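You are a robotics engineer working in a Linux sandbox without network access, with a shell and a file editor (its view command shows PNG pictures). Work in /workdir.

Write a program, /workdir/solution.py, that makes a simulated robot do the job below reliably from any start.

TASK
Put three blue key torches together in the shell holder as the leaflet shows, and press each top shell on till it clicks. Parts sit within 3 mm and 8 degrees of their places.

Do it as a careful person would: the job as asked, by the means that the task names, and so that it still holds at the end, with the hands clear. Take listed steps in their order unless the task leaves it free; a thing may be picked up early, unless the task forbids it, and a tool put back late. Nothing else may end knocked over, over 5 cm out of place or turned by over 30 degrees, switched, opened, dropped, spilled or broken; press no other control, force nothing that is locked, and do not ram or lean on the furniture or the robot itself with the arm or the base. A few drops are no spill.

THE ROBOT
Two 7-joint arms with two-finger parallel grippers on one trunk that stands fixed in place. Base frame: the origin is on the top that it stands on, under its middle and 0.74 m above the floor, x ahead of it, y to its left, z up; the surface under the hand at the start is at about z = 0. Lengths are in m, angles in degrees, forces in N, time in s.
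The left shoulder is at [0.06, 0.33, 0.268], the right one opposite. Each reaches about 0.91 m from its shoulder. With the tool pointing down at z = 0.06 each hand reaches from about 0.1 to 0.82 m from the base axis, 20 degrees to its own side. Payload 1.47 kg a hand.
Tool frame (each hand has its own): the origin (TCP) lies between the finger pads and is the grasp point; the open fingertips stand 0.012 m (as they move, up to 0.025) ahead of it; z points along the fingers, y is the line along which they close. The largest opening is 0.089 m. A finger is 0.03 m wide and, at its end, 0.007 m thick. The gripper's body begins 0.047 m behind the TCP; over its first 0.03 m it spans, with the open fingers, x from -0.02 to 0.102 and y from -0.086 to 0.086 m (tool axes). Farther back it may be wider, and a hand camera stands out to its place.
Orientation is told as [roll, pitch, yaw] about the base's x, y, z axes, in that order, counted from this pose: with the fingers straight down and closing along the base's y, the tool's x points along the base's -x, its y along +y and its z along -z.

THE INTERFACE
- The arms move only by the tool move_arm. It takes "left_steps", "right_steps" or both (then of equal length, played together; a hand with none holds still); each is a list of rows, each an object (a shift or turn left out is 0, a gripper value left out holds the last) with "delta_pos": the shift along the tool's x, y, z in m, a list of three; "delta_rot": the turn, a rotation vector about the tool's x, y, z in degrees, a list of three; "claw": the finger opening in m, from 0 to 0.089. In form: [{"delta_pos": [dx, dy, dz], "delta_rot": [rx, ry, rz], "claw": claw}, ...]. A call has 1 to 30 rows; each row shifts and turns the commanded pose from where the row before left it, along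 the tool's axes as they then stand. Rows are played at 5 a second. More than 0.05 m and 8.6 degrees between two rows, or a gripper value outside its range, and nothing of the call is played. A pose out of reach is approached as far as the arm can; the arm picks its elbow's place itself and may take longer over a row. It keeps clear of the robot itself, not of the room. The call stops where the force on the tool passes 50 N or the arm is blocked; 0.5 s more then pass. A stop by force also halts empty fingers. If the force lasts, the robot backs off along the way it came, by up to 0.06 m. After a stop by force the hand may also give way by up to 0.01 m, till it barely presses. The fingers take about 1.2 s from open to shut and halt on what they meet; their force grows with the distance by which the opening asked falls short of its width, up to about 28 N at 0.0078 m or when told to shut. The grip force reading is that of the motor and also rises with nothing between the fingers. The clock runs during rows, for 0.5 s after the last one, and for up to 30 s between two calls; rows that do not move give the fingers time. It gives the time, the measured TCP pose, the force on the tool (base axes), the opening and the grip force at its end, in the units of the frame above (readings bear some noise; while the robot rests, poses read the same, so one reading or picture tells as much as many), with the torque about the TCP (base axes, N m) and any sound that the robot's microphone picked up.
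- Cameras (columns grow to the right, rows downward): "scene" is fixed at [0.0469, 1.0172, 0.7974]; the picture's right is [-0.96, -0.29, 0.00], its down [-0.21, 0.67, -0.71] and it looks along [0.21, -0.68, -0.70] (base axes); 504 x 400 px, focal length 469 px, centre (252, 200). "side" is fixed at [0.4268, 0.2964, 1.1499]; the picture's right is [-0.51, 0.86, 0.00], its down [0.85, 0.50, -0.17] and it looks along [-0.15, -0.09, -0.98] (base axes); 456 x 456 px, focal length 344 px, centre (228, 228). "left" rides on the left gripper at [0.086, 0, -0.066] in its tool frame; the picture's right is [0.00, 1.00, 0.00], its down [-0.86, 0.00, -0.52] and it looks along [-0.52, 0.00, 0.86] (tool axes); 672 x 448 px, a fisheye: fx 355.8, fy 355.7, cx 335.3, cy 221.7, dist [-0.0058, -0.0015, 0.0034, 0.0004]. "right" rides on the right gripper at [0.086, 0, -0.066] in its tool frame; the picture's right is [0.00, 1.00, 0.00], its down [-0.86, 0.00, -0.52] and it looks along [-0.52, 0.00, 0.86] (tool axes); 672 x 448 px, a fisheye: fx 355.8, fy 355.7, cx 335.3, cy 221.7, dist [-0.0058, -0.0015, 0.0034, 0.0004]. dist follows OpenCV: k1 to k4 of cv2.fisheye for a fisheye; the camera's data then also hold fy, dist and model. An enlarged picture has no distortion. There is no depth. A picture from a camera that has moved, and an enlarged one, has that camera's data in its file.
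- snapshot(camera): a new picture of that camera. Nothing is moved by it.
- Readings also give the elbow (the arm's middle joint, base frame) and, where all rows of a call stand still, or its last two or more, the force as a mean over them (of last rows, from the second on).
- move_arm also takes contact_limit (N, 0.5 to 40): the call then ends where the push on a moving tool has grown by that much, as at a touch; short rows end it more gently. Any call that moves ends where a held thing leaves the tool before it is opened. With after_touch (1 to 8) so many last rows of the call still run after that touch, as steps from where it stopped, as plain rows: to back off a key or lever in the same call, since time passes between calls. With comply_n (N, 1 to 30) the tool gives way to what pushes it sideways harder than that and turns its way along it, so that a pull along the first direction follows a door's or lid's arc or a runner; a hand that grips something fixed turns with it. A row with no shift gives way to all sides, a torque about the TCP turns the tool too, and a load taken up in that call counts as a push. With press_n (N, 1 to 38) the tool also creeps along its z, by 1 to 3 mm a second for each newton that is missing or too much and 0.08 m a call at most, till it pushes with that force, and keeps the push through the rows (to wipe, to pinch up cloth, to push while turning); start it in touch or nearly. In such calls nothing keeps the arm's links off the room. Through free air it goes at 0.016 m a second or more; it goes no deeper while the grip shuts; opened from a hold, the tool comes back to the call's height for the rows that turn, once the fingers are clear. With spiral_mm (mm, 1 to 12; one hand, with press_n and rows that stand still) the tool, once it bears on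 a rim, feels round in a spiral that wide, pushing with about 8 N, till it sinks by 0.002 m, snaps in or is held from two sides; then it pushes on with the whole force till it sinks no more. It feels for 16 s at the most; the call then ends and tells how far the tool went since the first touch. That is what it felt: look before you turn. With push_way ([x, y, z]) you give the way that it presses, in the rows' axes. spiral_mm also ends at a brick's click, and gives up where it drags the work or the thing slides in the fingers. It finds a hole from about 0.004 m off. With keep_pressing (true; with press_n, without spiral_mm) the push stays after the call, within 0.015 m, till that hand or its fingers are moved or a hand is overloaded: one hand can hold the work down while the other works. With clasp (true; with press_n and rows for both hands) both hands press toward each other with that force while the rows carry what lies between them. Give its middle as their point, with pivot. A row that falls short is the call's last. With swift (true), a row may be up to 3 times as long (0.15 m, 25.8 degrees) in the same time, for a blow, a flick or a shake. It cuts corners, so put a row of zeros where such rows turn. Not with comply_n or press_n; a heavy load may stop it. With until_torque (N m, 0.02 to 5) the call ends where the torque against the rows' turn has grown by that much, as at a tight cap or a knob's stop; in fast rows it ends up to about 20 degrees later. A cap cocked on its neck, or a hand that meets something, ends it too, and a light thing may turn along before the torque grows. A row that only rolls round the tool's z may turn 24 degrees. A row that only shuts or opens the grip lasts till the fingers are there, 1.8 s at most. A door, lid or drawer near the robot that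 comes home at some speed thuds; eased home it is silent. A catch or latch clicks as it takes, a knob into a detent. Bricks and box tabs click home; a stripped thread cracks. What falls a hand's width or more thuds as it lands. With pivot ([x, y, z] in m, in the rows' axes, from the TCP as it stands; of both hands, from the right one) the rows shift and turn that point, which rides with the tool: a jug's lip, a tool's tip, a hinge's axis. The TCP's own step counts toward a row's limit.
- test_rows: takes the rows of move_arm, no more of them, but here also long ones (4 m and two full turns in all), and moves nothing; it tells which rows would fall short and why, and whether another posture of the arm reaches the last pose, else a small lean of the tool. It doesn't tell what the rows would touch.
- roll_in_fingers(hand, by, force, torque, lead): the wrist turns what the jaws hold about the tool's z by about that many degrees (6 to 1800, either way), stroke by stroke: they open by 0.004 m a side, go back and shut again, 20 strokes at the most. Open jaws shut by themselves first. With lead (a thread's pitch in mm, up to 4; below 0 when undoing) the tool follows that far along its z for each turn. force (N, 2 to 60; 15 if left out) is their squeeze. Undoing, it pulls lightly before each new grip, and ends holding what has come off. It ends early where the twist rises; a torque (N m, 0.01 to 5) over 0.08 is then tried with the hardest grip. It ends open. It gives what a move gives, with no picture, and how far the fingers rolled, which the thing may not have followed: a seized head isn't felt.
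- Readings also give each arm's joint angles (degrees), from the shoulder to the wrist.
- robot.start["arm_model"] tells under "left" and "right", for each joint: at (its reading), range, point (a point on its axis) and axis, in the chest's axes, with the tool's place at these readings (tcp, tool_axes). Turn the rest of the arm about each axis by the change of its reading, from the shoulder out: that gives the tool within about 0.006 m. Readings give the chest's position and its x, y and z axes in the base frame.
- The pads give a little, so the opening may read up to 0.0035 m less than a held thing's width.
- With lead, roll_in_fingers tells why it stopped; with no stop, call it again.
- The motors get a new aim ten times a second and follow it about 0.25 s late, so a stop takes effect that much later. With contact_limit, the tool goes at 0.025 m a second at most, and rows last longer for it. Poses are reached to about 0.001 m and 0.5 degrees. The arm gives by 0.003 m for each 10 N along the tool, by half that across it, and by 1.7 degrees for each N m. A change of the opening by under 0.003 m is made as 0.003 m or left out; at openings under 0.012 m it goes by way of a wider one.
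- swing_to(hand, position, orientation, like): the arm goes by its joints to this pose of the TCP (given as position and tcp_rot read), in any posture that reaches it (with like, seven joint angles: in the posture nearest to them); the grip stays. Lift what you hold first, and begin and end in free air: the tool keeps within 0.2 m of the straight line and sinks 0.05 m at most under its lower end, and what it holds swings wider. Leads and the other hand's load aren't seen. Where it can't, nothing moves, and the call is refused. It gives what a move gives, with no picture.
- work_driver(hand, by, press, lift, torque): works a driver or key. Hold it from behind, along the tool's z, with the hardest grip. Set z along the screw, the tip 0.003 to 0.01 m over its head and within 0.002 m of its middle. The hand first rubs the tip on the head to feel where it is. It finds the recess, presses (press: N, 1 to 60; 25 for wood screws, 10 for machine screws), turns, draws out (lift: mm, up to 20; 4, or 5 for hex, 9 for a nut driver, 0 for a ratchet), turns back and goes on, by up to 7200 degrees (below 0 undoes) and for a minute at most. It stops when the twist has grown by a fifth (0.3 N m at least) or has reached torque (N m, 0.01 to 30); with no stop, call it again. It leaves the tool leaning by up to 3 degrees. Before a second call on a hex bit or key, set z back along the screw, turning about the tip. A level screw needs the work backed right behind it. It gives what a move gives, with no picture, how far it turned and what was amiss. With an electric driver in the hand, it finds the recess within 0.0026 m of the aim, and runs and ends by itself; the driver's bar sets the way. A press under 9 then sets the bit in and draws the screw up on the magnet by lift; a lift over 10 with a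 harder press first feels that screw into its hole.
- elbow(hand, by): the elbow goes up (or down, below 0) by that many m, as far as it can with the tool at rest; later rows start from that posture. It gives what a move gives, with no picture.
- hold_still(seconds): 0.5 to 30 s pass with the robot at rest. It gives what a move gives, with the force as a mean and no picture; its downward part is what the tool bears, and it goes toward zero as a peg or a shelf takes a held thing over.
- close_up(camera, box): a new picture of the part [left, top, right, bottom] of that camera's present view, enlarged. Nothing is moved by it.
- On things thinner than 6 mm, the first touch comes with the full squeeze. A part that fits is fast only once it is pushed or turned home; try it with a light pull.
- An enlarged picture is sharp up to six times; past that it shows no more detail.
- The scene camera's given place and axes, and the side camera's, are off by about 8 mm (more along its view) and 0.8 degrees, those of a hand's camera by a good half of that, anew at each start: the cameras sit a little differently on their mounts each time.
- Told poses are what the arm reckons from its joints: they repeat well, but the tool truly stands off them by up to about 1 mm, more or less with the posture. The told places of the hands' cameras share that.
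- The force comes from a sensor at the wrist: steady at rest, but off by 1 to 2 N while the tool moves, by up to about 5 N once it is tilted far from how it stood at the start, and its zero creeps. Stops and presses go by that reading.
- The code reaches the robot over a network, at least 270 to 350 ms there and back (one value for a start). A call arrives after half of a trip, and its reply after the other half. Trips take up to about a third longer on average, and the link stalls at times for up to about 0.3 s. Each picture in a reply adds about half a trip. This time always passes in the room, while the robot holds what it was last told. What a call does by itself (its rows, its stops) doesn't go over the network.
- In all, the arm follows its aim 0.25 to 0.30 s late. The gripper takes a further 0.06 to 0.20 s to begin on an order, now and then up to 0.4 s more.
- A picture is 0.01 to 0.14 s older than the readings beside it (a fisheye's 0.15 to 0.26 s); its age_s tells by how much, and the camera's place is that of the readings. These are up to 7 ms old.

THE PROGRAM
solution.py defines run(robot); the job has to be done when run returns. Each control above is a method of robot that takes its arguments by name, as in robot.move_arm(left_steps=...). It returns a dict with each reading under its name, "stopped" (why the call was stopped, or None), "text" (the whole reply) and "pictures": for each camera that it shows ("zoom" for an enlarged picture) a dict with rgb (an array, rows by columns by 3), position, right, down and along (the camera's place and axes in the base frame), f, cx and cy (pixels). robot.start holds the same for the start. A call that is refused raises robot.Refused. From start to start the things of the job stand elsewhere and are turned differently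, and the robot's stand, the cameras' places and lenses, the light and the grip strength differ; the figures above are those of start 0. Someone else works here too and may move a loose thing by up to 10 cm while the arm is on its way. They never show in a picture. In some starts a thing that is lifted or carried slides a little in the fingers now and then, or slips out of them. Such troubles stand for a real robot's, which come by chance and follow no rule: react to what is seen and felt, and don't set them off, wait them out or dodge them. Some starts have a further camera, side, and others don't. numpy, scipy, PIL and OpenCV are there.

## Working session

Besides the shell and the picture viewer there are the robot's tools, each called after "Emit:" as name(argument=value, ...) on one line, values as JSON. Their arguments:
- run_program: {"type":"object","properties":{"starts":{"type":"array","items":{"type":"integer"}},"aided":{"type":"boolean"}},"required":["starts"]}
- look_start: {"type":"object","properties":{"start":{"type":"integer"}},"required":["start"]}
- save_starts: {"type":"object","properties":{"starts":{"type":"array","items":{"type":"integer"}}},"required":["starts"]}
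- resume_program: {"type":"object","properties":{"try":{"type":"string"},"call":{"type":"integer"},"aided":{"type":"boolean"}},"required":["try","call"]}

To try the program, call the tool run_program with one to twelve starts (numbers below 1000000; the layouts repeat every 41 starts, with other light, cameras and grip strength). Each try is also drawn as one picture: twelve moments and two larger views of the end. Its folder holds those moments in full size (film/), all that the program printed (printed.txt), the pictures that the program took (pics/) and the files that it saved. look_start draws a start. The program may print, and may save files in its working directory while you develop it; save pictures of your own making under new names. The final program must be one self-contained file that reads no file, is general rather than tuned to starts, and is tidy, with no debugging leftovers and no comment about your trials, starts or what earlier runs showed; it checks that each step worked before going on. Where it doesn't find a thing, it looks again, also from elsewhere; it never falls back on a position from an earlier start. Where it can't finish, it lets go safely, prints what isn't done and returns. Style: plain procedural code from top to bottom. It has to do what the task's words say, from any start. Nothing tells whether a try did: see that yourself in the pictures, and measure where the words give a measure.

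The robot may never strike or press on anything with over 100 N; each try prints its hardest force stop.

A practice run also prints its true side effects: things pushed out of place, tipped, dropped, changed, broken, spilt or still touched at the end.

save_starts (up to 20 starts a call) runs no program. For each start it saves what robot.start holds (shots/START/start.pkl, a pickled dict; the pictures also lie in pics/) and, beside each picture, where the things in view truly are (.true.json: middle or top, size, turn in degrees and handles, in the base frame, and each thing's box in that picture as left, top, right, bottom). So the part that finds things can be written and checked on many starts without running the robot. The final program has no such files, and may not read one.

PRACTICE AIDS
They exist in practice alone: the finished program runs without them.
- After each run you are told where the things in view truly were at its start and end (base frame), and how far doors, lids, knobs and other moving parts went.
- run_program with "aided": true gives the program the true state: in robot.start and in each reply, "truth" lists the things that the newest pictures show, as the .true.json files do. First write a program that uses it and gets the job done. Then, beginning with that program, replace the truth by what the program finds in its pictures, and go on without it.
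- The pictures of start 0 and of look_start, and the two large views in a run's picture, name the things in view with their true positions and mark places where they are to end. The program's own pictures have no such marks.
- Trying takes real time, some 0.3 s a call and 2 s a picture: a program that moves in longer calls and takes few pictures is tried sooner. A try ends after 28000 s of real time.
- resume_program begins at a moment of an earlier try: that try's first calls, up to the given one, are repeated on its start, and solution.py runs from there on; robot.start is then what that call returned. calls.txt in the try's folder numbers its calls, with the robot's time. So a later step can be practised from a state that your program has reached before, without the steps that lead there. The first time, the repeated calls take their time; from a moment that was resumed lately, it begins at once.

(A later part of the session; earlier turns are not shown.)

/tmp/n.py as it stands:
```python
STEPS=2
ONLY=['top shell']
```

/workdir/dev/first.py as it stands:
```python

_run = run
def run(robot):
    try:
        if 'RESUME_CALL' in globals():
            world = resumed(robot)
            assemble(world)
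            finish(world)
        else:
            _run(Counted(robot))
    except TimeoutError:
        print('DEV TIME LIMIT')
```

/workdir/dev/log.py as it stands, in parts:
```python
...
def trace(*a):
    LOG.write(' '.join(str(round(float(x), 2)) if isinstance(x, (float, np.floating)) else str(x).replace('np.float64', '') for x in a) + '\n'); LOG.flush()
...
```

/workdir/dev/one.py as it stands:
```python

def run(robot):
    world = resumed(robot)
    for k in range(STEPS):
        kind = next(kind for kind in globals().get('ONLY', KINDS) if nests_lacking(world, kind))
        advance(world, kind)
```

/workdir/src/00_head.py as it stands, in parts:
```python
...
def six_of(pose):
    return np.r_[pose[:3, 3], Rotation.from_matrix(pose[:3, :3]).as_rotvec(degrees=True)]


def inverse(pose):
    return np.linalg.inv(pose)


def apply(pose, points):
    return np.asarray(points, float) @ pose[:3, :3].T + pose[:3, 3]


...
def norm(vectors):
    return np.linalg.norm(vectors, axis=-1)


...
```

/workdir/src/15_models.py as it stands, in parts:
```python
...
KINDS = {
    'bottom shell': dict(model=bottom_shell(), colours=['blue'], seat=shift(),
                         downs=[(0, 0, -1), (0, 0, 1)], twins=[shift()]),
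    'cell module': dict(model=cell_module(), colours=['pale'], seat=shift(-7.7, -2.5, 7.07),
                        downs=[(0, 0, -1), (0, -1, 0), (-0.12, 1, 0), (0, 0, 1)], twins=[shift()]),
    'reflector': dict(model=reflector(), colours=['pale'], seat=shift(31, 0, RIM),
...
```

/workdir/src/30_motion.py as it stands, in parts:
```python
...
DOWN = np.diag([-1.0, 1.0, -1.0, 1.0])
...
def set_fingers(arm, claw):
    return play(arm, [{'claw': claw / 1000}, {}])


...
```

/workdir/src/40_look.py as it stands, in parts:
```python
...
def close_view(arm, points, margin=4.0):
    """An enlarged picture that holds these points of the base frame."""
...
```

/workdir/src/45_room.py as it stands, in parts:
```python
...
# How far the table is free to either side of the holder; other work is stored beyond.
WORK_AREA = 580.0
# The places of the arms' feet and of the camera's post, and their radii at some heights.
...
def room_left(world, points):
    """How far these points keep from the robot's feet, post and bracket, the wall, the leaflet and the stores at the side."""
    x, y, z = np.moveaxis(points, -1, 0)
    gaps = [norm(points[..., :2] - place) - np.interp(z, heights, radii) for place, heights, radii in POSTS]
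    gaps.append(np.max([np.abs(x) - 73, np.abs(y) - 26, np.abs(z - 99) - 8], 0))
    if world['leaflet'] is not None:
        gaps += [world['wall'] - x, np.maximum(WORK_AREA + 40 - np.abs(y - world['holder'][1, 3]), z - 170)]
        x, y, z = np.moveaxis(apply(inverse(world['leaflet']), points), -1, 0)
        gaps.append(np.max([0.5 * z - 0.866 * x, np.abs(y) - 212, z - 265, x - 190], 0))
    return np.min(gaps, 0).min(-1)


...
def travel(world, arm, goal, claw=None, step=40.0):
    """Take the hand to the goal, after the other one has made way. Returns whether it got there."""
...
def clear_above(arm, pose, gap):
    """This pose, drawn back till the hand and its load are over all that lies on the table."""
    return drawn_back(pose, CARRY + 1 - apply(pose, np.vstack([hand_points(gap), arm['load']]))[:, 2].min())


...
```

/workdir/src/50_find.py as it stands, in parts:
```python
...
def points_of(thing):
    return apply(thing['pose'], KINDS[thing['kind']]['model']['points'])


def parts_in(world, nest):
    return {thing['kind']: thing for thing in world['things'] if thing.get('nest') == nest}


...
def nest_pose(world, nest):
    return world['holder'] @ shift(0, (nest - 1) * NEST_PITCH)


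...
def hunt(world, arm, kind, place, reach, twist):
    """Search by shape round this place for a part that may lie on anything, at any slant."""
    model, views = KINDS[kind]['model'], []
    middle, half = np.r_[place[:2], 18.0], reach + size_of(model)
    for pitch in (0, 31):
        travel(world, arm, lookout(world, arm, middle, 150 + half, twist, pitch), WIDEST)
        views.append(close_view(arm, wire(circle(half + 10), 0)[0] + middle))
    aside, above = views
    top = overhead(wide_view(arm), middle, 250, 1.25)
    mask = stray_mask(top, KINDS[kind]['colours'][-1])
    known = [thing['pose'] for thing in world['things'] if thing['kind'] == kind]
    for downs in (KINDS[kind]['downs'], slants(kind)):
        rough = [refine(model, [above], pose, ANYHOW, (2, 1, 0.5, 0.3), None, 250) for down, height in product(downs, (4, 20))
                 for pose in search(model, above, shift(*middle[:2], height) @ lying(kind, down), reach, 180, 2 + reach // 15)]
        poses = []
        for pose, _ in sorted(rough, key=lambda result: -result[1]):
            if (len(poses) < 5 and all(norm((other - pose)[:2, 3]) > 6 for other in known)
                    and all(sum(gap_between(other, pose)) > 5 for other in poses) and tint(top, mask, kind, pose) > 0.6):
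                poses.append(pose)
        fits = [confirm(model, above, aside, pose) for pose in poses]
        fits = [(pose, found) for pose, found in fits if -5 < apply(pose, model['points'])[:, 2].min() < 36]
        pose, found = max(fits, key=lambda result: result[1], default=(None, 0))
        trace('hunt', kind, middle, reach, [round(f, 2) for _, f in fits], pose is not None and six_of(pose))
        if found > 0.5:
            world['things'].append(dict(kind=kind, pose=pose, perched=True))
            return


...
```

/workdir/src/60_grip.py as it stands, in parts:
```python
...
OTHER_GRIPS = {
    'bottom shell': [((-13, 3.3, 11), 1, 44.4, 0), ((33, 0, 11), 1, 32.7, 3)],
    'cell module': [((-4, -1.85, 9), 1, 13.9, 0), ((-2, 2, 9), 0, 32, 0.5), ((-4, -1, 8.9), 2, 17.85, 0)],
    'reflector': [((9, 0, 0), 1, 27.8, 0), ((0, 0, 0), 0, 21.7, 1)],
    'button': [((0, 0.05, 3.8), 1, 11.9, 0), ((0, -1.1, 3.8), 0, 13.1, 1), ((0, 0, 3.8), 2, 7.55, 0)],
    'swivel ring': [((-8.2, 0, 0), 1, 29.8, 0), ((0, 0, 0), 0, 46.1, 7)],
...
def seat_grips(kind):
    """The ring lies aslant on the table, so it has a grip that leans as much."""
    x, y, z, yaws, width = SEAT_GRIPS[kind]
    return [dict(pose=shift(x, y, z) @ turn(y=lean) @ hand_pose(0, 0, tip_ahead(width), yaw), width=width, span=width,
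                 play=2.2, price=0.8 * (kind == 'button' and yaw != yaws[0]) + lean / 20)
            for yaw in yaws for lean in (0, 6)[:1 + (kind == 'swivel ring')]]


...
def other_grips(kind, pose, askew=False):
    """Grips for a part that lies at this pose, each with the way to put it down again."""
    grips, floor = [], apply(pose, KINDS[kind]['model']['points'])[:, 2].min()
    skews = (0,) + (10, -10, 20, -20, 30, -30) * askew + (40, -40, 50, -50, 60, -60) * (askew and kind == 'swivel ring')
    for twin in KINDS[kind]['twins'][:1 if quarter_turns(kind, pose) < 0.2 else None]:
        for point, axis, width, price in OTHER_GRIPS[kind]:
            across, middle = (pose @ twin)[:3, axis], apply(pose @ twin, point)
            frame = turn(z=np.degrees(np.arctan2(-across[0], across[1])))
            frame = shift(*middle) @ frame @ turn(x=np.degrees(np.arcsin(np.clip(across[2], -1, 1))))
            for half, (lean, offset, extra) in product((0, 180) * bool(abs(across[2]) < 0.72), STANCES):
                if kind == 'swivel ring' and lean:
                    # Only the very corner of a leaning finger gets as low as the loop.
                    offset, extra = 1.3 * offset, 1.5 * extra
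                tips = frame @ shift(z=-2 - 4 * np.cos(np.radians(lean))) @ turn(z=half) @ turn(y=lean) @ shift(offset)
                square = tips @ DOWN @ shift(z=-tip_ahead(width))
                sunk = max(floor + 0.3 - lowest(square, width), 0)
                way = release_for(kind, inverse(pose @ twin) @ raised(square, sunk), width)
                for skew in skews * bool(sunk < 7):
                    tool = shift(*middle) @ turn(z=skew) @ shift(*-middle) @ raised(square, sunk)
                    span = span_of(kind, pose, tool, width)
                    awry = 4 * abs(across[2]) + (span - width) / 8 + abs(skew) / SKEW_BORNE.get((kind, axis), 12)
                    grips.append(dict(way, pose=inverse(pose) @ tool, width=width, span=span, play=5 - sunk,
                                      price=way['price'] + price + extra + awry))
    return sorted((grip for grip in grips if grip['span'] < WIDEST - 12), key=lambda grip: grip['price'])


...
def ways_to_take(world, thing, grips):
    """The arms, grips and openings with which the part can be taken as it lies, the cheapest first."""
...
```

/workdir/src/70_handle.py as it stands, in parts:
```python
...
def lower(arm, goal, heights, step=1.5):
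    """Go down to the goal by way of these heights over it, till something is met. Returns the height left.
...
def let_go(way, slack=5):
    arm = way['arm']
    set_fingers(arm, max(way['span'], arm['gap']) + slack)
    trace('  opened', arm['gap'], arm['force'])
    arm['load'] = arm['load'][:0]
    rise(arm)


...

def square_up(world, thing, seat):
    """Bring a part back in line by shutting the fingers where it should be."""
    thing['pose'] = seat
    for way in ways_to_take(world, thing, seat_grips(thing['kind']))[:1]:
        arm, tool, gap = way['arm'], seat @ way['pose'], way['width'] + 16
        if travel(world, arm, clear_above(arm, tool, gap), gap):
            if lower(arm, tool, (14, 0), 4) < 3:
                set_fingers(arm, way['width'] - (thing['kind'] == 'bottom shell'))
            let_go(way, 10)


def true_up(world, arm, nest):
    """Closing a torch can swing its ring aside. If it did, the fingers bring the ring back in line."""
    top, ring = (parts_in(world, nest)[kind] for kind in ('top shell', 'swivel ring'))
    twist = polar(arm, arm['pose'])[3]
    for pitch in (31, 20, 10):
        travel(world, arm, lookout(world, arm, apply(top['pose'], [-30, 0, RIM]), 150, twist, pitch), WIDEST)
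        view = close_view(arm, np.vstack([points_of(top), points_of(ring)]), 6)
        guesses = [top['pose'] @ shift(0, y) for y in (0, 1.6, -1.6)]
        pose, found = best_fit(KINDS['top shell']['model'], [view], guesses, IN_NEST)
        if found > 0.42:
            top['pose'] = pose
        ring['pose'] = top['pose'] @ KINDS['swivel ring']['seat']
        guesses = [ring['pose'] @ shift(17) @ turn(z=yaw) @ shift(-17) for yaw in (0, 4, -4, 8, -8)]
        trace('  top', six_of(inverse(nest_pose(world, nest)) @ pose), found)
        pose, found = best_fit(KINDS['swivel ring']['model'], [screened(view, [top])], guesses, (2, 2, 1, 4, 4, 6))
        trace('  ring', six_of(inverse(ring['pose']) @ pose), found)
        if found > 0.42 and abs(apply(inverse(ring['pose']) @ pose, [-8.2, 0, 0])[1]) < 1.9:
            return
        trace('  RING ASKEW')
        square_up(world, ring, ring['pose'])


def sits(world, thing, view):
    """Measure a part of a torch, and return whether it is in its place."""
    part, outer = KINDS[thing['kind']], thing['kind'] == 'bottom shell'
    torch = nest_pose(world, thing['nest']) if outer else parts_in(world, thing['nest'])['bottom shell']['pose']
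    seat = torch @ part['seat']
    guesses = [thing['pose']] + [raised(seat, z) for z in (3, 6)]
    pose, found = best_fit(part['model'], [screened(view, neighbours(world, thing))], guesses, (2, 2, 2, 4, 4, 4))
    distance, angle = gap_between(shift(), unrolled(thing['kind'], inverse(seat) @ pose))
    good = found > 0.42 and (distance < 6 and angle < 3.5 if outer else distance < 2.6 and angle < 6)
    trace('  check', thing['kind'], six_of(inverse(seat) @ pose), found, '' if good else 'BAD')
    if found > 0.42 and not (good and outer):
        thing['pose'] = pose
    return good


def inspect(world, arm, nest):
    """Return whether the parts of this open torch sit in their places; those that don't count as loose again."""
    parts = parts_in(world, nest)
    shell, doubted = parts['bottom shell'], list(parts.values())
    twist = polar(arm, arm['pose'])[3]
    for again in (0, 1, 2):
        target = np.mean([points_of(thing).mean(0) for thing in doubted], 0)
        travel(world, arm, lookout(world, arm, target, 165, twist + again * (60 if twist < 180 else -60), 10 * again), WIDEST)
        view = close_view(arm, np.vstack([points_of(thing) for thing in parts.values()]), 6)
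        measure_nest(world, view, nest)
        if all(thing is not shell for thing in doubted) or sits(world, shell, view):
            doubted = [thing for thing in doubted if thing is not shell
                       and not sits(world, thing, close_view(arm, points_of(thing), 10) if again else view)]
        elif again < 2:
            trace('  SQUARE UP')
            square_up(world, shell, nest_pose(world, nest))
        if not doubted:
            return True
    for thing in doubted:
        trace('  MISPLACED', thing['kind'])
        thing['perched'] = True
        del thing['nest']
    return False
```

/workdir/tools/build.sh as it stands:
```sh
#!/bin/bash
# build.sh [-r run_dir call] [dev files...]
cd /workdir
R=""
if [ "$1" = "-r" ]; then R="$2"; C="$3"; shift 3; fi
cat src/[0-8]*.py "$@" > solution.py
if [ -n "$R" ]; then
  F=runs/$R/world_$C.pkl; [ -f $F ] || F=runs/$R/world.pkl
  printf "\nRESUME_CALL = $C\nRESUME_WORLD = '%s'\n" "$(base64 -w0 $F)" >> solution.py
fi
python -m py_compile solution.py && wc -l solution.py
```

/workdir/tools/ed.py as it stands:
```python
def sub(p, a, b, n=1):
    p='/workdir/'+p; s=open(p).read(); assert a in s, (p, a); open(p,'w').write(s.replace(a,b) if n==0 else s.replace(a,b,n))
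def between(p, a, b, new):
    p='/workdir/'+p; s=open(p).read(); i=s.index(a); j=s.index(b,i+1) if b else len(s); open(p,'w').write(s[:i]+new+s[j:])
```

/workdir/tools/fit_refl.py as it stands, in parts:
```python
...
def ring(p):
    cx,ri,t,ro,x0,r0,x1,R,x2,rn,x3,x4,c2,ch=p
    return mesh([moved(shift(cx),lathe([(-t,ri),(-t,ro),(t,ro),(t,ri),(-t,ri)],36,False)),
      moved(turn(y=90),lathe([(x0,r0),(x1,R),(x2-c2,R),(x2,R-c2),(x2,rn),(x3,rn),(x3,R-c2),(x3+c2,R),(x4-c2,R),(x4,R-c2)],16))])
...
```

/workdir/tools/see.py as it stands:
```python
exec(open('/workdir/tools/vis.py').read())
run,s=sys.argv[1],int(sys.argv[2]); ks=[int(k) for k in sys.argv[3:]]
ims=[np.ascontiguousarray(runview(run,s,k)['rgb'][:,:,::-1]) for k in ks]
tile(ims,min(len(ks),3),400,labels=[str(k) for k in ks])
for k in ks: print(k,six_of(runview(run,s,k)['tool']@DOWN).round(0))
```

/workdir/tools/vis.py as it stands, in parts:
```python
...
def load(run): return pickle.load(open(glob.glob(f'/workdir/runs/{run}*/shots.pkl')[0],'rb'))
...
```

```bash
cd /workdir; python - <<'E'
exec(open('tools/ed.py').read())
sub('src/45_room.py','WORK_AREA = 580.0','WORK_AREA = 590.0')
sub('src/45_room.py','WORK_AREA + 40','WORK_AREA + 30')
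sub('src/60_grip.py',"""    skews = (0,) + (10, -10, 20, -20, 30, -30) * askew + (40, -40, 50, -50, 60, -60) * (askew and kind == 'swivel ring')
""","""    skews = range(-60, 61, 10) if askew else [0]
""")
sub('src/60_grip.py',"""                for skew in skews * bool(sunk < 7):""","""                for skew in skews if sunk < 7 else []:""")
E
cat > /tmp/a.py <<'E'
exec(open('/workdir/tools/vis.py').read())
import time
w=pickle.load(open('/workdir/runs/077_start92/world_278.pkl','rb'))
t=w['things'][-1]
t0=time.time(); g=other_grips(t['kind'],t['pose'],True); print(len(g),time.time()-t0)
ways=ways_to_take(w,t,g); print(len(ways),time.time()-t0)
for way in ways[:8]: print(way['arm']['hand'],way['price'],way['width'],way['span'],way['gap'],six_of(inverse(w['holder'])@t['pose']@way['pose']@DOWN))
E
python /tmp/a.py
```

```text
572 0.14656972885131836
30 4.890564441680908
left 12.04801548564566 32 37.69147748242769 49.69147748242769 [14.36 38.85 29.2   9.62 -9.41 90.05]
left 12.048015485645662 32 37.69147748242769 49.69147748242769 [ 14.36  38.85  29.2    9.39   9.6  -89.22]
right 12.54801548564566 32 37.69147748242769 49.69147748242769 [14.36 38.85 29.2   9.62 -9.41 90.05]
right 12.548015485645662 32 37.69147748242769 49.69147748242769 [ 14.36  38.85  29.2    9.39   9.6  -89.22]
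left 13.551056525733834 13.9 40.7645080284154 52.7645080284154 [ 10.    42.26  27.77   0.25  -0.08 -89.57]
left 13.551056525733834 13.9 40.76450802841541 52.76450802841541 [10.   42.26 27.77 -0.08 -0.25 90.43]
left 13.73475520663315 32 39.06060860971421 51.06060860971421 [ 16.92  48.18  30.96 -40.31  47.84  73.06]
left 13.988349518138872 13.9 43.078519263654194 55.078519263654194 [10.03 37.79 29.59  9.39 -9.65 90.08]
```

```bash
cd /workdir; grep -h "^\(\[[0-9]*\] \)*hunt" runs/07[0-9]_start*/log.txt runs/06[6-9]_start*/log.txt | sed 's/^\(\[[0-9]*\] \)*//; s/  */ /g; s/\[ /[/g' | awk '{print}' | cut -c1-150 | sort | uniq | awk 'NR%1==0' | head -70; echo "STEPS=2" > /tmp/n.py; tools/build.sh -r 077_start92 278 dev/log.py /tmp/n.py dev/one.py
```

```text
hunt bottom shell [395.45 46.68 18. ] 20 [(0.6), (0.6), (0.16), (0.16)] [396.31 41. 13.11 6.36 -35.97 -171.5 ]
hunt bottom shell [402.78 72.97 18. ] 20 [(0.68), (0.08), (0.18), (0.14), (0.14)] [407.06 66.04 12.95 0.71 -10.24 8.07]
hunt bottom shell [429.55 39.01 18. ] 20 [(0.59), (0.23), (0.18), (0.23)] [429.79 40.03 10.23 19.35 3.72 11.6 ]
hunt bottom shell [462.1 237.25 18. ] 20 [(0.63), (0.13), (0.19), (0.16)] [464.35 234.7 6.34 1.73 7.17 36.97]
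hunt bottom shell [74.89 472.59 18. ] 20 [(0.62), (0.29), (0.2)] [77.51 474.69 3.19 4.16 -11.33 -144.21]
hunt button [384.65 -634.69 18. ] 20 [] False
hunt button [394.19 100.97 18. ] 20 [(0.64), (0.36), (0.37), (0.51), (0.28)] [393.58 105.59 22.23 13.48 0.13 -40.3 ]
hunt button [394.19 100.97 18. ] 20 [] False
hunt button [394.34 101.06 18. ] 20 [(0.65), (0.44)] [393.46 105.48 21.77 13.68 0.18 -40.33]
hunt button [394.9 101.59 18. ] 20 [(0.24), (0.34)] [395.31 101.02 26.85 -109.52 26.39 90.71]
hunt button [394.9 101.59 18. ] 20 [(0.6), (0.24), (0.48), (0.44), (0.32)] [393.31 105.82 21.74 13.51 0.13 -40.32]
hunt button [433.28 -824.19 18. ] 20 [] False
hunt button [435.24 -670.71 18. ] 20 [] False
hunt button [446.37 417.63 18. ] 20 [(0.42), (0.35), (0.51), (0.31), (0.42)] [442.48 415.69 5.47 -75.58 55.79 -45.01]
hunt button [481.81 -666.47 18. ] 20 [] False
hunt button [485.97 -571.28 18. ] 20 [(0.3), (0.03), (0.16), (0.27), (0.21)] [505.25 -561.73 19.25 97.23 18.83 -16.61]
hunt button [485.97 -571.28 18. ] 20 [] False
hunt button [506.75 211.76 18. ] 20 [(0.43), (0.27), (0.26), (0.37), (0.65)] [503.91 209.89 6.43 -38.36 83.2 10.72]
hunt button [512.8 -684.78 18. ] 20 [] False
hunt cell module [374.58 86.45 18. ] 20 [(0.6), (0.47), (0.27), (0.25), (0.28)] [369.05 95.84 25.9 84.04 22.97 1.92]
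hunt cell module [514.46 188.53 18. ] 20 [(0.46), (0.15), (0.26), (0.56)] [527.23 179.74 26.12 -36.37 107.59 107.51]
hunt reflector [219.77 6.22 18. ] 20 [(-0.0), (0.02), (0.06), (0.11)] [242.71 -10.51 30.78 -14.45 2.94 -55.93]
hunt reflector [219.77 6.22 18. ] 20 [(0.04), (0.04), (0.04), (0.12)] [245.45 -10.74 9.15 91.97 35.78 -93.23]
hunt reflector [376.53 -124.53 18. ] 20 [] False
hunt reflector [396.16 46.83 18. ] 20 [(0.22), (0.19), (0.21)] [396.3 43.91 12.18 -78.73 59.37 74.82]
hunt reflector [396.16 46.83 18. ] 20 [(0.71), (0.53), (0.54), (0.53), (0.21)] [402.23 43.73 13.98 64.96 -35.34 146.94]
hunt reflector [424.88 90.35 18. ] 20 [(0.12), (0.27), (0.18), (0.09), (0.22)] [421.31 90.45 47.07 -54.2 -81.81 -63.61]
hunt reflector [424.88 90.35 18. ] 20 [(0.69), (0.21), (0.3), (0.18), (0.23)] [418.05 90.27 23.3 15.67 -36.85 5.65]
hunt reflector [425.16 -10.93 18. ] 20 [(0.36), (0.15), (0.2), (0.26), (0.22)] [418.43 -9.93 23.19 -27.79 -25.73 -6.83]
hunt reflector [425.16 -10.93 18. ] 20 [(0.7), (0.42), (0.42), (0.36), (0.41)] [417.9 -10.36 23.2 19.28 -35.89 6.47]
hunt swivel ring [-37.7 -324.42 18. ] 20 [(0.06), (-0.03), (0.16)] [-14.87 -318.87 30.72 17.21 -10.67 134.14]
hunt swivel ring [-37.7 -324.42 18. ] 20 [(0.21), (0.04), (0.18), (0.18)] [-15.52 -332.19 21.3 50.52 -23.11 32.98]
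hunt swivel ring [-39.11 -323.74 18. ] 20 [] False
hunt swivel ring [133.41 -178.79 18. ] 45 [(0.44), (0.49), (0.39), (0.33), (0.38)] [108.54 -177.84 14.89 0.27 7.36 -4.21]
hunt swivel ring [133.41 -178.79 18. ] 45 [(0.49), (0.33), (0.38), (0.27), (0.34)] [108.55 -177.85 14.89 0.3 7.48 -4.24]
hunt swivel ring [133.41 -178.79 18. ] 45 [(0.52), (0.4), (0.39), (0.34), (0.34)] [108.84 -177.98 14.29 -0.18 5.96 -4.17]
hunt swivel ring [135.14 -123.41 18. ] 45 [(0.24), (0.02), (0.28), (0.26)] [184.95 -97.08 23.44 -70.37 53.26 -90.69]
hunt swivel ring [135.14 -123.41 18. ] 45 [(0.33), (0.37), (0.09), (0.13)] [100.86 -170.3 8.71 1.38 21.03 78.33]
hunt swivel ring [135.14 -123.41 18. ] 45 [(0.36), (0.36), (0.37), (0.35)] [105.84 -171.15 15.39 -3.55 3.5 49.58]
hunt swivel ring [135.14 -123.41 18. ] 45 [(0.38), (0.31), (0.38), (0.28), (0.31)] [101.68 -169.26 14.47 -2.11 -0.33 80.28]
hunt swivel ring [136.98 -67.78 18. ] 45 [(0.05), (0.18), (0.17), (0.08), (0.13)] [169.83 -69.87 6.59 -3.26 -2.08 173.89]
hunt swivel ring [136.98 -67.78 18. ] 45 [(0.08), (0.29), (0.32), (0.09)] [186.75 -70.23 21.82 23.42 74.33 26.19]
hunt swivel ring [136.98 -67.78 18. ] 45 [(0.17), (0.18), (0.03), (0.15), (0.09)] [170.25 -70.29 5.23 -0.39 -0.34 174.03]
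hunt swivel ring [136.98 -67.78 18. ] 45 [(0.35), (0.34), (0.13), (0.14)] [185.13 -62.13 28.4 7.11 76.8 5.28]
hunt swivel ring [198.91 -32.24 18. ] 20 [] False
hunt swivel ring [250.22 230.52 18. ] 20 [] False
hunt swivel ring [292.7 72.1 18. ] 45 [(0.58), (0.3), (0.46), (0.48), (0.35)] [299.61 47.13 7.9 0.62 -2.51 81.23]
hunt swivel ring [292.7 72.1 18. ] 45 [(0.59), (0.3), (0.43), (0.43), (0.48)] [299.7 44.24 8.36 0.76 -2.37 83.9 ]
hunt swivel ring [292.77 -84.72 18. ] 45 [(-0.0), (0.16), (0.1)] [327.62 -34.32 8.17 -15.68 3.5 -151.36]
hunt swivel ring [292.77 -84.72 18. ] 45 [(0.11), (0.1), (0.15), (0.16)] [328.66 -34.43 6.85 -7.34 6.09 -151.97]
hunt swivel ring [292.77 -84.72 18. ] 45 [(0.13), (0.11), (0.14), (0.17), (0.03)] [328.72 -33.4 4.2 -1.02 11.08 -152.34]
hunt swivel ring [292.77 -84.72 18. ] 45 [(0.19), (0.12), (0.33), (0.13), (0.14)] [343.24 -59.81 21.75 3.08 76.25 3.98]
hunt swivel ring [292.77 -84.72 18. ] 45 [(0.32), (0.3), (0.05), (0.13), (0.17)] [342.08 -41.39 26.84 0.95 76.68 1.17]
hunt swivel ring [292.77 -84.72 18. ] 45 [(0.33), (0.14), (0.3), (0.13), (0.27)] [340.6 -69.17 34.49 -1.31 76.63 -1.48]
hunt swivel ring [292.83 -30.4 18. ] 45 [(-0.06), (0.03), (0.16), (0.02), (0.16)] [326.52 -31.97 8.7 -16.71 15.27 -177.05]
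hunt swivel ring [292.83 -30.4 18. ] 45 [(0.06), (0.02), (0.15), (0.14), (0.11)] [324.26 -28.67 13.6 7.27 -6.34 172.53]
hunt swivel ring [292.83 -30.4 18. ] 45 [(0.07), (0.13), (0.08), (0.33), (0.23)] [343.45 -62.65 19.5 74.34 48.51 93.94]
hunt swivel ring [292.83 -30.4 18. ] 45 [(0.17), (0.08), (0.15), (-0.01), (0.13)] [327.01 -25.55 14.72 29.77 4.96 146.76]
hunt swivel ring [292.83 -30.4 18. ] 45 [(0.33), (0.43), (0.07), (0.44), (0.39)] [259.7 -77.61 15.2 -0.7 -0.3 105.69]
hunt swivel ring [292.83 -30.4 18. ] 45 [(0.33), (0.44), (0.43), (0.43), (0.13)] [259.7 -77.61 15.2 -0.7 -0.3 105.69]
hunt swivel ring [292.83 -30.4 18. ] 45 [(0.34), (0.31), (0.16), (0.11), (0.32)] [337.95 -40.16 44.04 0.98 76.67 1.18]
hunt swivel ring [292.83 -30.4 18. ] 45 [(0.35), (0.14), (0.18), (0.33), (0.1)] [337.01 -41.04 47.25 -1.32 76.66 -1.8 ]
hunt swivel ring [292.92 -139.79 18. ] 45 [(0.08), (0.07), (0.16), (0.14), (0.14)] [328.1 -138.64 3.14 5.95 -0. 170.78]
hunt swivel ring [292.92 -139.79 18. ] 45 [(0.09), (0.16), (0.1), (0.07)] [327.12 -137.74 4.38 -1.66 2.76 166.47]
hunt swivel ring [292.92 -139.79 18. ] 45 [(0.15), (0.17), (0.1), (0.1), (0.11)] [328.23 -138.58 1.87 5.6 -2.47 169.79]
hunt swivel ring [292.92 -139.79 18. ] 45 [(0.15), (0.18), (0.03), (0.14), (0.11)] [343.27 -152.79 22.23 -4.31 76.36 -5.44]
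hunt swivel ring [292.92 -139.79 18. ] 45 [(0.16), (0.32), (0.15)] [342.84 -123.97 21.08 44.45 67.03 56.33]
hunt swivel ring [292.92 -139.79 18. ] 45 [(0.34), (0.18), (0.15), (0.17), (0.33)] [342.32 -114.77 25.28 6.7 76.52 8.67]
hunt swivel ring [323.45 199.69 18. ] 45 [(0.15), (0.19), (0.15), (0.11), (0.14)] [311.33 195.29 27.33 10.47 -20.36 4.76]
hunt swivel ring [323.45 199.69 18. ] 45 [(0.42), (0.35), (0.28), (0.31), (0.26)] [332.03 199.28 17.79 -89.41 -4.61 -4.59]
1991 solution.py
```

Emit:
resume_program(try="077_start92", call=278)

```text
start 92: the program ran to its end; ended at 670 s after 16 calls; force stops 0; side effects: none; picture: runs/078_start92/film.png
truly, at the start (base frame, m): bottom shell middle [0.194, 0.268, 0.01], turned -34.0 degrees; cell module middle [0.18, 0.001, 0.009], turned -136.0 degrees; lamp reflector middle [0.247, -0.063, 0.012], turned -136.0 degrees; large button middle [0.255, -0.021, 0.004], turned 63.0 degrees; swivel ring middle [0.275, -0.231, 0.013], turned 4.0 degrees; bottom shell middle [0.507, 0.254, 0.01], turned -23.0 degrees; cell module middle [0.304, 0.169, 0.009], turned -96.0 degrees; lamp reflector middle [0.126, -0.253, 0.012], turned -9.0 degrees; large button middle [0.201, 0.092, 0.004], turned 145.0 degrees; swivel ring middle [0.278, -0.286, 0.013], turned 4.0 degrees; bottom shell middle [0.399, 0.161, 0.01], turned 97.0 degrees; cell module middle [0.497, 0.117, 0.009], turned 48.0 degrees; lamp reflector middle [0.485, -0.104, 0.012], turned -53.0 degrees; large button middle [0.255, 0.411, 0.004], turned -44.0 degrees; swivel ring middle [0.282, -0.342, 0.013], turned 4.0 degrees; top shell middle [0.07, -0.15, 0.008], turned 24.0 degrees
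truly, at the end (base frame, m): bottom shell middle [0.385, 0.053, 0.018], turned 0.0 degrees; cell module middle [0.377, -0.112, 0.024], turned -1.0 degrees; lamp reflector middle [0.247, -0.063, 0.012], turned -136.0 degrees; swivel ring middle [0.275, -0.231, 0.013], turned 4.0 degrees; bottom shell middle [0.384, -0.027, 0.018], turned 1.0 degrees; cell module middle [0.409, 0.009, 0.017], turned -81.0 degrees; lamp reflector middle [0.126, -0.253, 0.012], turned -9.0 degrees; swivel ring middle [0.278, -0.286, 0.013], turned 4.0 degrees; bottom shell middle [0.385, -0.106, 0.018], turned -1.0 degrees; cell module middle [0.376, -0.033, 0.024], turned 3.0 degrees; lamp reflector middle [0.485, -0.104, 0.012], turned -53.0 degrees; large button middle [0.255, 0.411, 0.004], turned -44.0 degrees; swivel ring middle [0.282, -0.342, 0.013], turned 4.0 degrees; top shell middle [0.07, -0.15, 0.008], turned 24.0 degrees; top shell middle [0.288, -0.463, 0.008], turned 103.0 degrees; top shell middle [0.503, -0.354, 0.008], turned 125.0 degrees
```

```bash
cd /workdir; cat runs/078_start92/log.txt | cut -c1-200; python tools/see.py 078 92 0 1
```

```text
cell module to 2 left price 12.05 relay
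[0]   look cell module left [398.44   0.32   6.72   0.65   0.03 -48.92] moved [-0.28  0.2  -0.47  0.33  0.21  0.69] [0.87, 0.87, 0.87, 0.49]
    lower 5 [-0.17 -0.13  5.33] [ 0.08 -0.23 -0.3 ] [-0.2 -0.1 -0.2] 49.6
    lower -9 [ 0.13  0.27 -3.07] [ 0.11 -0.23 -0.2 ] [-0.3  0.   0.2] 49.6
  gripped 1.02 26.9 [12.62 -1.78 -3.68] [9.63 0.27 2.83]
  GRIP FAILED
  opened 50.1 [-0.68 -0.38 -0.65]
=== saved at call 288 cpu 5.87
cell module to 2 left price 12.39 relay
  unwind left None [109.9, 45.8, -71.2, 116.8, 39.4, 62.2, 109.2] [504.96 -47.56  74.73 318.61  -0.28  12.  ]
[1]   look cell module left [409.78   8.03   7.25   0.1   -0.46 -81.13] moved [  1.64  13.62   0.4   -0.2   -0.78 -32.21] [0.18, 0.14, 0.87, 0.34]
=== saved at call 294 cpu 10.04
0 [399.   8.  76.  10. -10.  90.]
1 [399.   8.  74.   9.  10. -88.]
```

View /workdir/v/m.png

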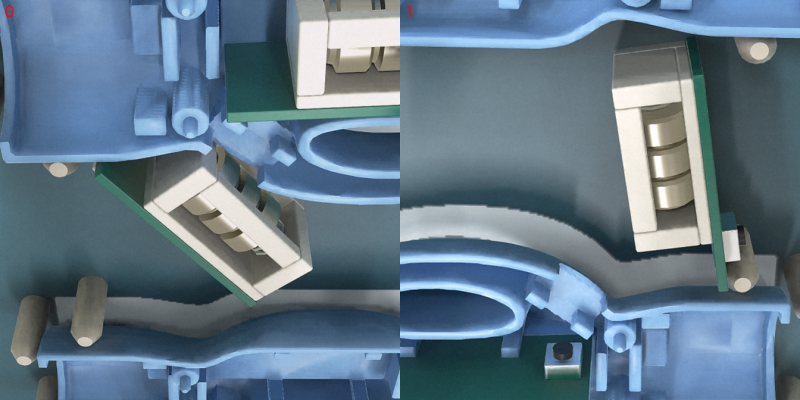

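```bash
cd /workdir; echo "STEPS=4" > /tmp/n.py; tools/build.sh -r 078_start92 294 dev/log.py /tmp/n.py dev/one.py; grep -n "hunt\|TRUE" runs/077_start95/log.txt | sed 's/  */ /g; s/\[ /[/g' | cut -c1-190 | sed -n 1,40p
```

```text
1991 solution.py
88: TRUE [([385.0, 93.0, 18.0], 1.0, 0), ([259.0, 275.0, 10.0], -109.0, 0), ([388.0, 188.0, 18.0], 69.0, 0)]
140:hunt cell module [374.58 86.45 18. ] 20 [(0.6), (0.47), (0.27), (0.25), (0.28)] [369.05 95.84 25.9 84.04 22.97 1.92]
141: TRUE [([372.0, 88.0, 27.0], 16.0, 85), ([224.0, 406.0, 9.0], -108.0, 0), ([589.0, 433.0, 9.0], 73.0, 0)]
230: TRUE [([390.0, -6.0, 9.0], 13.0, 90), ([376.0, 167.0, 24.0], 0.0, 0), ([377.0, 86.0, 24.0], 1.0, 0)]
247: TRUE [([390.0, -89.0, 9.0], 26.0, 0), ([376.0, 167.0, 24.0], 0.0, 0), ([377.0, 86.0, 24.0], 1.0, 0)]
277: TRUE [([365.0, 126.0, 19.0], -75.0, 90), ([56.0, 60.0, 12.0], 10.0, 25), ([234.0, 175.0, 12.0], -38.0, 30)]
395: TRUE [([393.0, 105.0, 24.0], -37.0, 0), ([346.0, 129.0, 12.0], -62.0, 0), ([167.0, 270.0, 4.0], 172.0, 0)]
477:hunt swivel ring [375.13 90.25 18. ] 45 [(0.35), (0.33), (0.22), (0.22), (0.05)] [370.27 92.45 34.94 -22. -10.97 -101.25]
483:hunt swivel ring [375.13 90.25 18. ] 45 [(0.47), (0.19), (0.42), (0.32), (0.04)] [379.75 98.01 31.72 -18.5 0.88 -13.65]
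484:[133] [134] [135] hunt swivel ring [375.1 170.25 18. ] 45 [] False
490:hunt swivel ring [375.1 170.25 18. ] 45 [(0.38), (0.34), (0.34), (0.38), (0.25)] [367.65 171.26 24.24 -35.31 84.25 108.97]
496:hunt swivel ring [292.83 -30.4 18. ] 45 [(0.33), (0.44), (0.43), (0.43), (0.13)] [259.7 -77.61 15.2 -0.7 -0.3 105.69]
502:hunt swivel ring [292.83 -30.4 18. ] 45 [(0.33), (0.43), (0.07), (0.44), (0.39)] [259.7 -77.61 15.2 -0.7 -0.3 105.69]
511:[157] [158] [159] [160] [161] [162] [163] [164] TRUE [([378.0, 99.0, 30.0], -12.0, 23), ([268.0, -85.0, 13.0], 0.0, 0), ([268.0, -141.0, 13.0], 0.0, 0)]
564:hunt button [394.9 101.59 18. ] 20 [(0.24), (0.34)] [395.31 101.02 26.85 -109.52 26.39 90.71]
570:hunt button [394.9 101.59 18. ] 20 [(0.6), (0.24), (0.48), (0.44), (0.32)] [393.31 105.82 21.74 13.51 0.13 -40.32]
601:hunt button [394.34 101.06 18. ] 20 [(0.65), (0.44)] [393.46 105.48 21.77 13.68 0.18 -40.33]
642:[318] [319] hunt button [485.97 -571.28 18. ] 20 [] False
648:hunt button [485.97 -571.28 18. ] 20 [(0.3), (0.03), (0.16), (0.27), (0.21)] [505.25 -561.73 19.25 97.23 18.83 -16.61]
652:[321] [322] hunt button [512.8 -684.78 18. ] 20 [] False
653:hunt button [512.8 -684.78 18. ] 20 [] False
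670:[335] [336] hunt button [435.24 -670.71 18. ] 20 [] False
671:hunt button [435.24 -670.71 18. ] 20 [] False
674:[338] [339] hunt button [481.81 -666.47 18. ] 20 [] False
675:hunt button [481.81 -666.47 18. ] 20 [] False
684:[348] [349] [350] hunt button [433.28 -824.19 18. ] 20 [] False
685:hunt button [433.28 -824.19 18. ] 20 [] False
686:[351] [352] [353] hunt button [384.65 -634.69 18. ] 20 [] False
687:hunt button [384.65 -634.69 18. ] 20 [] False
709: TRUE [([393.0, 105.0, 25.0], -40.0, 14), ([392.0, 186.0, 24.0], -40.0, 0), ([392.0, 266.0, 24.0], -39.0, 0)]
712:[395] [396] [397] hunt button [394.19 100.97 18. ] 20 [] False
718:hunt button [394.19 100.97 18. ] 20 [(0.64), (0.36), (0.37), (0.51), (0.28)] [393.58 105.59 22.23 13.48 0.13 -40.3 ]
768:hunt swivel ring [375.1 170.25 18. ] 45 [(-0.03), (0.15), (0.18), (0.13), (-0.02)] [377.25 166.66 25.67 -4.12 -2.91 19.64]
774:hunt swivel ring [375.1 170.25 18. ] 45 [(0.37), (0.19), (0.17), (0.09), (0.23)] [383.83 168.74 15.03 -89.77 -2.98 -2.87]
780:hunt swivel ring [375.13 90.25 18. ] 45 [(-0.1), (0.16), (0.37), (0.2), (0.38)] [367.82 94.36 33.88 -14.98 -16.44 -112.43]
786:hunt swivel ring [375.13 90.25 18. ] 45 [(0.46), (0.1), (0.33), (0.24), (0.26)] [378.89 99.38 31. -18.44 0.82 -14.52]
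790:hunt swivel ring [375.07 250.25 18. ] 45 [(0.22), (0.14), (0.17)] [364.32 245.45 39.81 8.78 -17.32 3.27]
796:hunt swivel ring [375.07 250.25 18. ] 45 [(0.33), (0.28), (0.25), (0.17)] [381.08 248.88 40.47 -90.2 -11.71 -9.72]
802:hunt swivel ring [292.83 -30.4 18. ] 45 [(0.06), (0.02), (0.15), (0.14), (0.11)] [324.26 -28.67 13.6 7.27 -6.34 172.53]
808:hunt swivel ring [292.83 -30.4 18. ] 45 [(0.35), (0.14), (0.18), (0.33), (0.1)] [337.01 -41.04 47.25 -1.32 76.66 -1.8 ]
```

Emit:
resume_program(try="078_start92", call=294)

```text
start 92: the program ran to its end; ended at 827 s after 79 calls; force stops 0; side effects: none; picture: runs/079_start92/film.png
truly, at the start (base frame, m): bottom shell middle [0.194, 0.268, 0.01], turned -34.0 degrees; cell module middle [0.18, 0.001, 0.009], turned -136.0 degrees; lamp reflector middle [0.247, -0.063, 0.012], turned -136.0 degrees; large button middle [0.255, -0.021, 0.004], turned 63.0 degrees; swivel ring middle [0.275, -0.231, 0.013], turned 4.0 degrees; bottom shell middle [0.507, 0.254, 0.01], turned -23.0 degrees; cell module middle [0.304, 0.169, 0.009], turned -96.0 degrees; lamp reflector middle [0.126, -0.253, 0.012], turned -9.0 degrees; large button middle [0.201, 0.092, 0.004], turned 145.0 degrees; swivel ring middle [0.278, -0.286, 0.013], turned 4.0 degrees; bottom shell middle [0.399, 0.161, 0.01], turned 97.0 degrees; cell module middle [0.497, 0.117, 0.009], turned 48.0 degrees; lamp reflector middle [0.485, -0.104, 0.012], turned -53.0 degrees; large button middle [0.255, 0.411, 0.004], turned -44.0 degrees; swivel ring middle [0.282, -0.342, 0.013], turned 4.0 degrees; top shell middle [0.07, -0.15, 0.008], turned 24.0 degrees
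truly, at the end (base frame, m): bottom shell middle [0.385, 0.054, 0.018], turned 0.0 degrees; cell module middle [0.377, -0.112, 0.024], turned 0.0 degrees; lamp reflector middle [0.415, -0.109, 0.024], turned -2.0 degrees; large button middle [0.255, -0.021, 0.004], turned 63.0 degrees; swivel ring middle [0.275, -0.231, 0.013], turned 4.0 degrees; bottom shell middle [0.385, -0.027, 0.018], turned 1.0 degrees; cell module middle [0.377, 0.048, 0.024], turned 0.0 degrees; lamp reflector middle [0.126, -0.253, 0.012], turned -9.0 degrees; large button middle [0.201, 0.092, 0.004], turned 145.0 degrees; swivel ring middle [0.278, -0.286, 0.013], turned 4.0 degrees; bottom shell middle [0.385, -0.106, 0.018], turned 0.0 degrees; cell module middle [0.377, -0.033, 0.024], turned 3.0 degrees; lamp reflector middle [0.415, -0.03, 0.024], turned 0.0 degrees; large button middle [0.255, 0.411, 0.004], turned -44.0 degrees; swivel ring middle [0.282, -0.342, 0.013], turned 4.0 degrees; top shell middle [0.07, -0.15, 0.008], turned 24.0 degrees
```

```bash
cd /workdir; python - <<'E'
exec(open('tools/ed.py').read())
sub('src/50_find.py',"""    known = [thing['pose'] for thing in world['things'] if thing['kind'] == kind]
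""","""    hub = OTHER_GRIPS[kind][0][0]
    known = [apply(thing['pose'], hub) for thing in world['things'] if thing['kind'] == kind]
""")
sub('src/50_find.py',"all(norm((other - pose)[:2, 3]) > 6 for other in known)","all(norm((other - apply(pose, hub))[:2]) > 6 for other in known)")
sub('src/50_find.py',"        if found > 0.5:\n            world['things'].append(dict(kind=kind, pose=pose, perched=True))","        if found > (0.44 if kind == 'swivel ring' else 0.5):\n            world['things'].append(dict(kind=kind, pose=pose, perched=True))")
between('src/70_handle.py','def square_up(','def true_up(','''def square_up(world, thing):
    """Bring a part of a torch back in line by shutting the fingers where it should be."""
    kind = thing['kind']
    trace('  SQUARE UP', kind)
    thing['pose'] = seat_of(world, thing)
    for way in ways_to_take(world, thing, seat_grips(kind))[:1]:
        arm, tool = way['arm'], thing['pose'] @ way['pose']
        gap = way['width'] + 16 if kind in ('bottom shell', 'swivel ring') else way['gap']
        if travel(world, arm, clear_above(arm, tool, gap), gap):
            if lower(arm, tool, (14, 0), 4) < 3:
                set_fingers(arm, way['width'] - (kind != 'swivel ring'))
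            let_go(way, min(gap - way['width'], 10))


''')
sub('src/70_handle.py',"        square_up(world, ring, ring['pose'])","        square_up(world, ring)")
sub('src/70_handle.py',"""    torch = nest_pose(world, thing['nest']) if outer else parts_in(world, thing['nest'])['bottom shell']['pose']
    seat = torch @ part['seat']
""","""    seat = seat_of(world, thing)
""")
sub('src/70_handle.py','''def square_up(''','''def seat_of(world, thing):
    """Where a part of a torch should be."""
    shell = parts_in(world, thing['nest'])['bottom shell']
    return nest_pose(world, thing['nest']) if thing is shell else shell['pose'] @ KINDS[thing['kind']]['seat']


def square_up(''')
sub('src/70_handle.py',"""        if found > 0.42:
            top['pose'] = pose
        ring['pose'] = top['pose'] @ KINDS['swivel ring']['seat']
""","""        if found > 0.42:
            top['pose'] = shell['pose'] = pose
        ring['pose'] = seat_of(world, ring)
""")
sub('src/70_handle.py',"""    top, ring = (parts_in(world, nest)[kind] for kind in ('top shell', 'swivel ring'))""","""    shell, top, ring = (parts_in(world, nest)[kind] for kind in ('bottom shell', 'top shell', 'swivel ring'))""")
sub('src/70_handle.py',"""                       and not sits(world, thing, close_view(arm, points_of(thing), 10) if again else view)]
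        elif again < 2:
            trace('  SQUARE UP')
            square_up(world, shell, nest_pose(world, nest))
""","""                       and not sits(world, thing, close_view(arm, points_of(thing), 10) if again else view)]
            for thing in doubted * (again == 1):
                square_up(world, thing)
        elif again < 2:
            square_up(world, shell)
""")
E
grep -c "" src/70_handle.py; grep -n "saved\|LOST\|DROP" runs/077_start95/log.txt | sed -n 20,50p | cut -c1-120; grep -l MISPL runs/0[56]*/log.txt; grep -h "BAD" runs/0[56][057]*/log.txt | cut -c1-150
```

```text
365
241:=== saved at call 338 cpu 95.03
248:=== saved at call 345 cpu 97.74
265:=== saved at call 366 cpu 101.01
271:  FORCED DROP reflector [395.9 117.4  85.6]
273:  LOST reflector [389.75 112.05  61.56   1.4   -3.05  42.8 ] 19.6 time: 803.4 st axes: [[1.0, 0.0, 0.0], [0.0, 1.0, 
278:=== saved at call 381 cpu 105.59
289:=== saved at call 399 cpu 109.54
292:=== saved at call 401 cpu 110.8
309:=== saved at call 421 cpu 116.89
319:=== saved at call 436 cpu 119.03
336:=== saved at call 456 cpu 124.85
347:=== saved at call 472 cpu 126.78
365:=== saved at call 494 cpu 132.86
383:=== saved at call 515 cpu 139.6
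389:  FORCED DROP button [383.  195.3  77.1]
391:  LOST button [394.37 186.96  49.71   0.4    0.01 -38.66] 4.0 time: 1106.9 st axes: [[1.0, 0.0, 0.0], [0.0, 1.0, 0.0
396:=== saved at call 531 cpu 141.66
406:=== saved at call 547 cpu 144.0
409:=== saved at call 549 cpu 144.56
427:=== saved at call 570 cpu 150.96
439:=== saved at call 593 cpu 151.92
459:=== saved at call 619 cpu 158.47
468:  FORCED DROP swivel ring [328.3  90.4  74. ]
469:  LOST swivel ring [335.76  90.55  52.6   -0.35   0.09   1.  ] 20.8 time: 1319.7 st axes: [[1.0, 0.0, 0.0], [0.0, 1.
512:=== saved at call 715 cpu 371.37
536:=== saved at call 741 cpu 385.19
710:=== saved at call 1118 cpu 783.56
758:=== saved at call 1212 cpu 851.93
runs/067_start85/log.txt
  check swivel ring [-1.68  0.03 -1.69  0.09  2.09  0.04] 0.41 BAD
  check swivel ring [-0.97  0.19 -1.78  0.38  0.61 -0.16] 0.4 BAD
  check swivel ring [-1.43  0.57 -1.54  0.55  1.78 -0.24] 0.36 BAD
  check reflector [ 2.41 -0.14  2.7  -4.55 -2.34 -0.59] 0.6 BAD
  check swivel ring [-1.45  0.36 -1.63  0.34  2.23 -0.3 ] 0.38 BAD
  check swivel ring [-0.69  0.28 -1.02  0.51  0.6  -0.17] 0.37 BAD
  check swivel ring [-0.93  0.46 -1.38  0.64  0.81 -0.21] 0.39 BAD
  check cell module [ 1.24  1.8  -2.    2.26 -0.99 -0.42] 0.75 BAD
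  check button [-1.85  0.04 -2.08  1.13  0.35 -1.47] 0.67 BAD
  check cell module [ 1.01  2.02 -2.12  2.55 -1.21 -0.22] 0.75 BAD
  check swivel ring [-1.87  0.44 -1.88 -0.02  2.53  0.54] 0.44 BAD
  check button [ 1.58 -0.21 -0.09  0.01 -0.6  -1.14] 0.0 BAD
  check cell module [-1.07  0.15  2.91  6.32  7.85  0.94] 0.68 BAD
  check reflector [  1.48  -0.46  -2.41 -10.33  -4.13  -3.06] 0.48 BAD
[194]   check button [ 1.58 -0.21 -0.09  0.01 -0.6  -1.14] 0.0 BAD
[195]   check cell module [-1.07  0.15  2.91  6.32  7.85  0.94] 0.0 BAD
[196]   check reflector [  0.79  -0.79  -1.08 -12.49 -10.41  -1.31] 0.0 BAD
[198]   check button [ 1.58 -0.21 -0.09  0.01 -0.6  -1.14] 0.0 BAD
[199]   check cell module [-1.07  0.15  2.91  6.32  7.85  0.94] 0.0 BAD
[200]   check reflector [  1.48  -0.46  -2.41 -10.33  -4.13  -3.06] 0.0 BAD
  check swivel ring [ 0.03 -0.19  0.15 -0.52  4.67 -0.26] 0.42 BAD
```

```bash
cd /workdir; echo "LIMIT[0]=1500" > /tmp/n.py; tools/build.sh -r 077_start95 715 dev/log.py /tmp/n.py dev/first.py
```

```text
2007 solution.py
```

Emit:
resume_program(try="077_start95", call=715)

```text
start 95: the program ran to its end; ended at 2401 s after 248 calls; force stops 0; side effects: none; picture: runs/080_start95/film.png
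truly, at the start (base frame, m): bottom shell middle [0.433, 0.399, 0.01], turned 65.0 degrees; cell module middle [0.494, 0.174, 0.009], turned -179.0 degrees; lamp reflector middle [0.203, 0.169, 0.012], turned -169.0 degrees; large button middle [0.3, 0.357, 0.004], turned 31.0 degrees; swivel ring middle [0.268, -0.029, 0.013], turned 0.0 degrees; bottom shell middle [0.259, 0.275, 0.01], turned -109.0 degrees; cell module middle [0.224, 0.406, 0.009], turned -108.0 degrees; lamp reflector middle [0.056, 0.06, 0.012], turned 10.0 degrees; large button middle [0.193, 0.048, 0.004], turned -114.0 degrees; swivel ring middle [0.268, -0.085, 0.013], turned 0.0 degrees; bottom shell middle [0.397, 0.581, 0.01], turned 100.0 degrees; cell module middle [0.589, 0.433, 0.009], turned 73.0 degrees; lamp reflector middle [0.234, 0.175, 0.012], turned -38.0 degrees; large button middle [0.167, 0.27, 0.004], turned 172.0 degrees; swivel ring middle [0.268, -0.141, 0.013], turned 0.0 degrees; top shell middle [0.22, -0.254, 0.008], turned 157.0 degrees
truly, at the end (base frame, m): bottom shell middle [0.385, 0.092, 0.018], turned 1.0 degrees; cell module middle [0.377, 0.247, 0.024], turned 1.0 degrees; lamp reflector middle [0.416, 0.089, 0.024], turned 1.0 degrees; large button middle [0.393, 0.107, 0.024], turned -35.0 degrees; swivel ring middle [0.377, 0.103, 0.027], turned -23.0 degrees; bottom shell middle [0.384, 0.252, 0.018], turned 0.0 degrees; cell module middle [0.376, 0.167, 0.024], turned 0.0 degrees; lamp reflector middle [0.415, 0.249, 0.024], turned 1.0 degrees; large button middle [0.392, 0.186, 0.024], turned -40.0 degrees; swivel ring middle [0.268, -0.085, 0.013], turned 0.0 degrees; bottom shell middle [0.384, 0.173, 0.018], turned 0.0 degrees; cell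 module middle [0.377, 0.086, 0.024], turned 1.0 degrees; lamp reflector middle [0.415, 0.17, 0.024], turned 0.0 degrees; large button middle [0.392, 0.266, 0.024], turned -39.0 degrees; swivel ring middle [0.324, 0.089, 0.024], turned 1.0 degrees; top shell middle [0.22, -0.254, 0.008], turned 157.0 degrees
DEV TIME LIMIT
```

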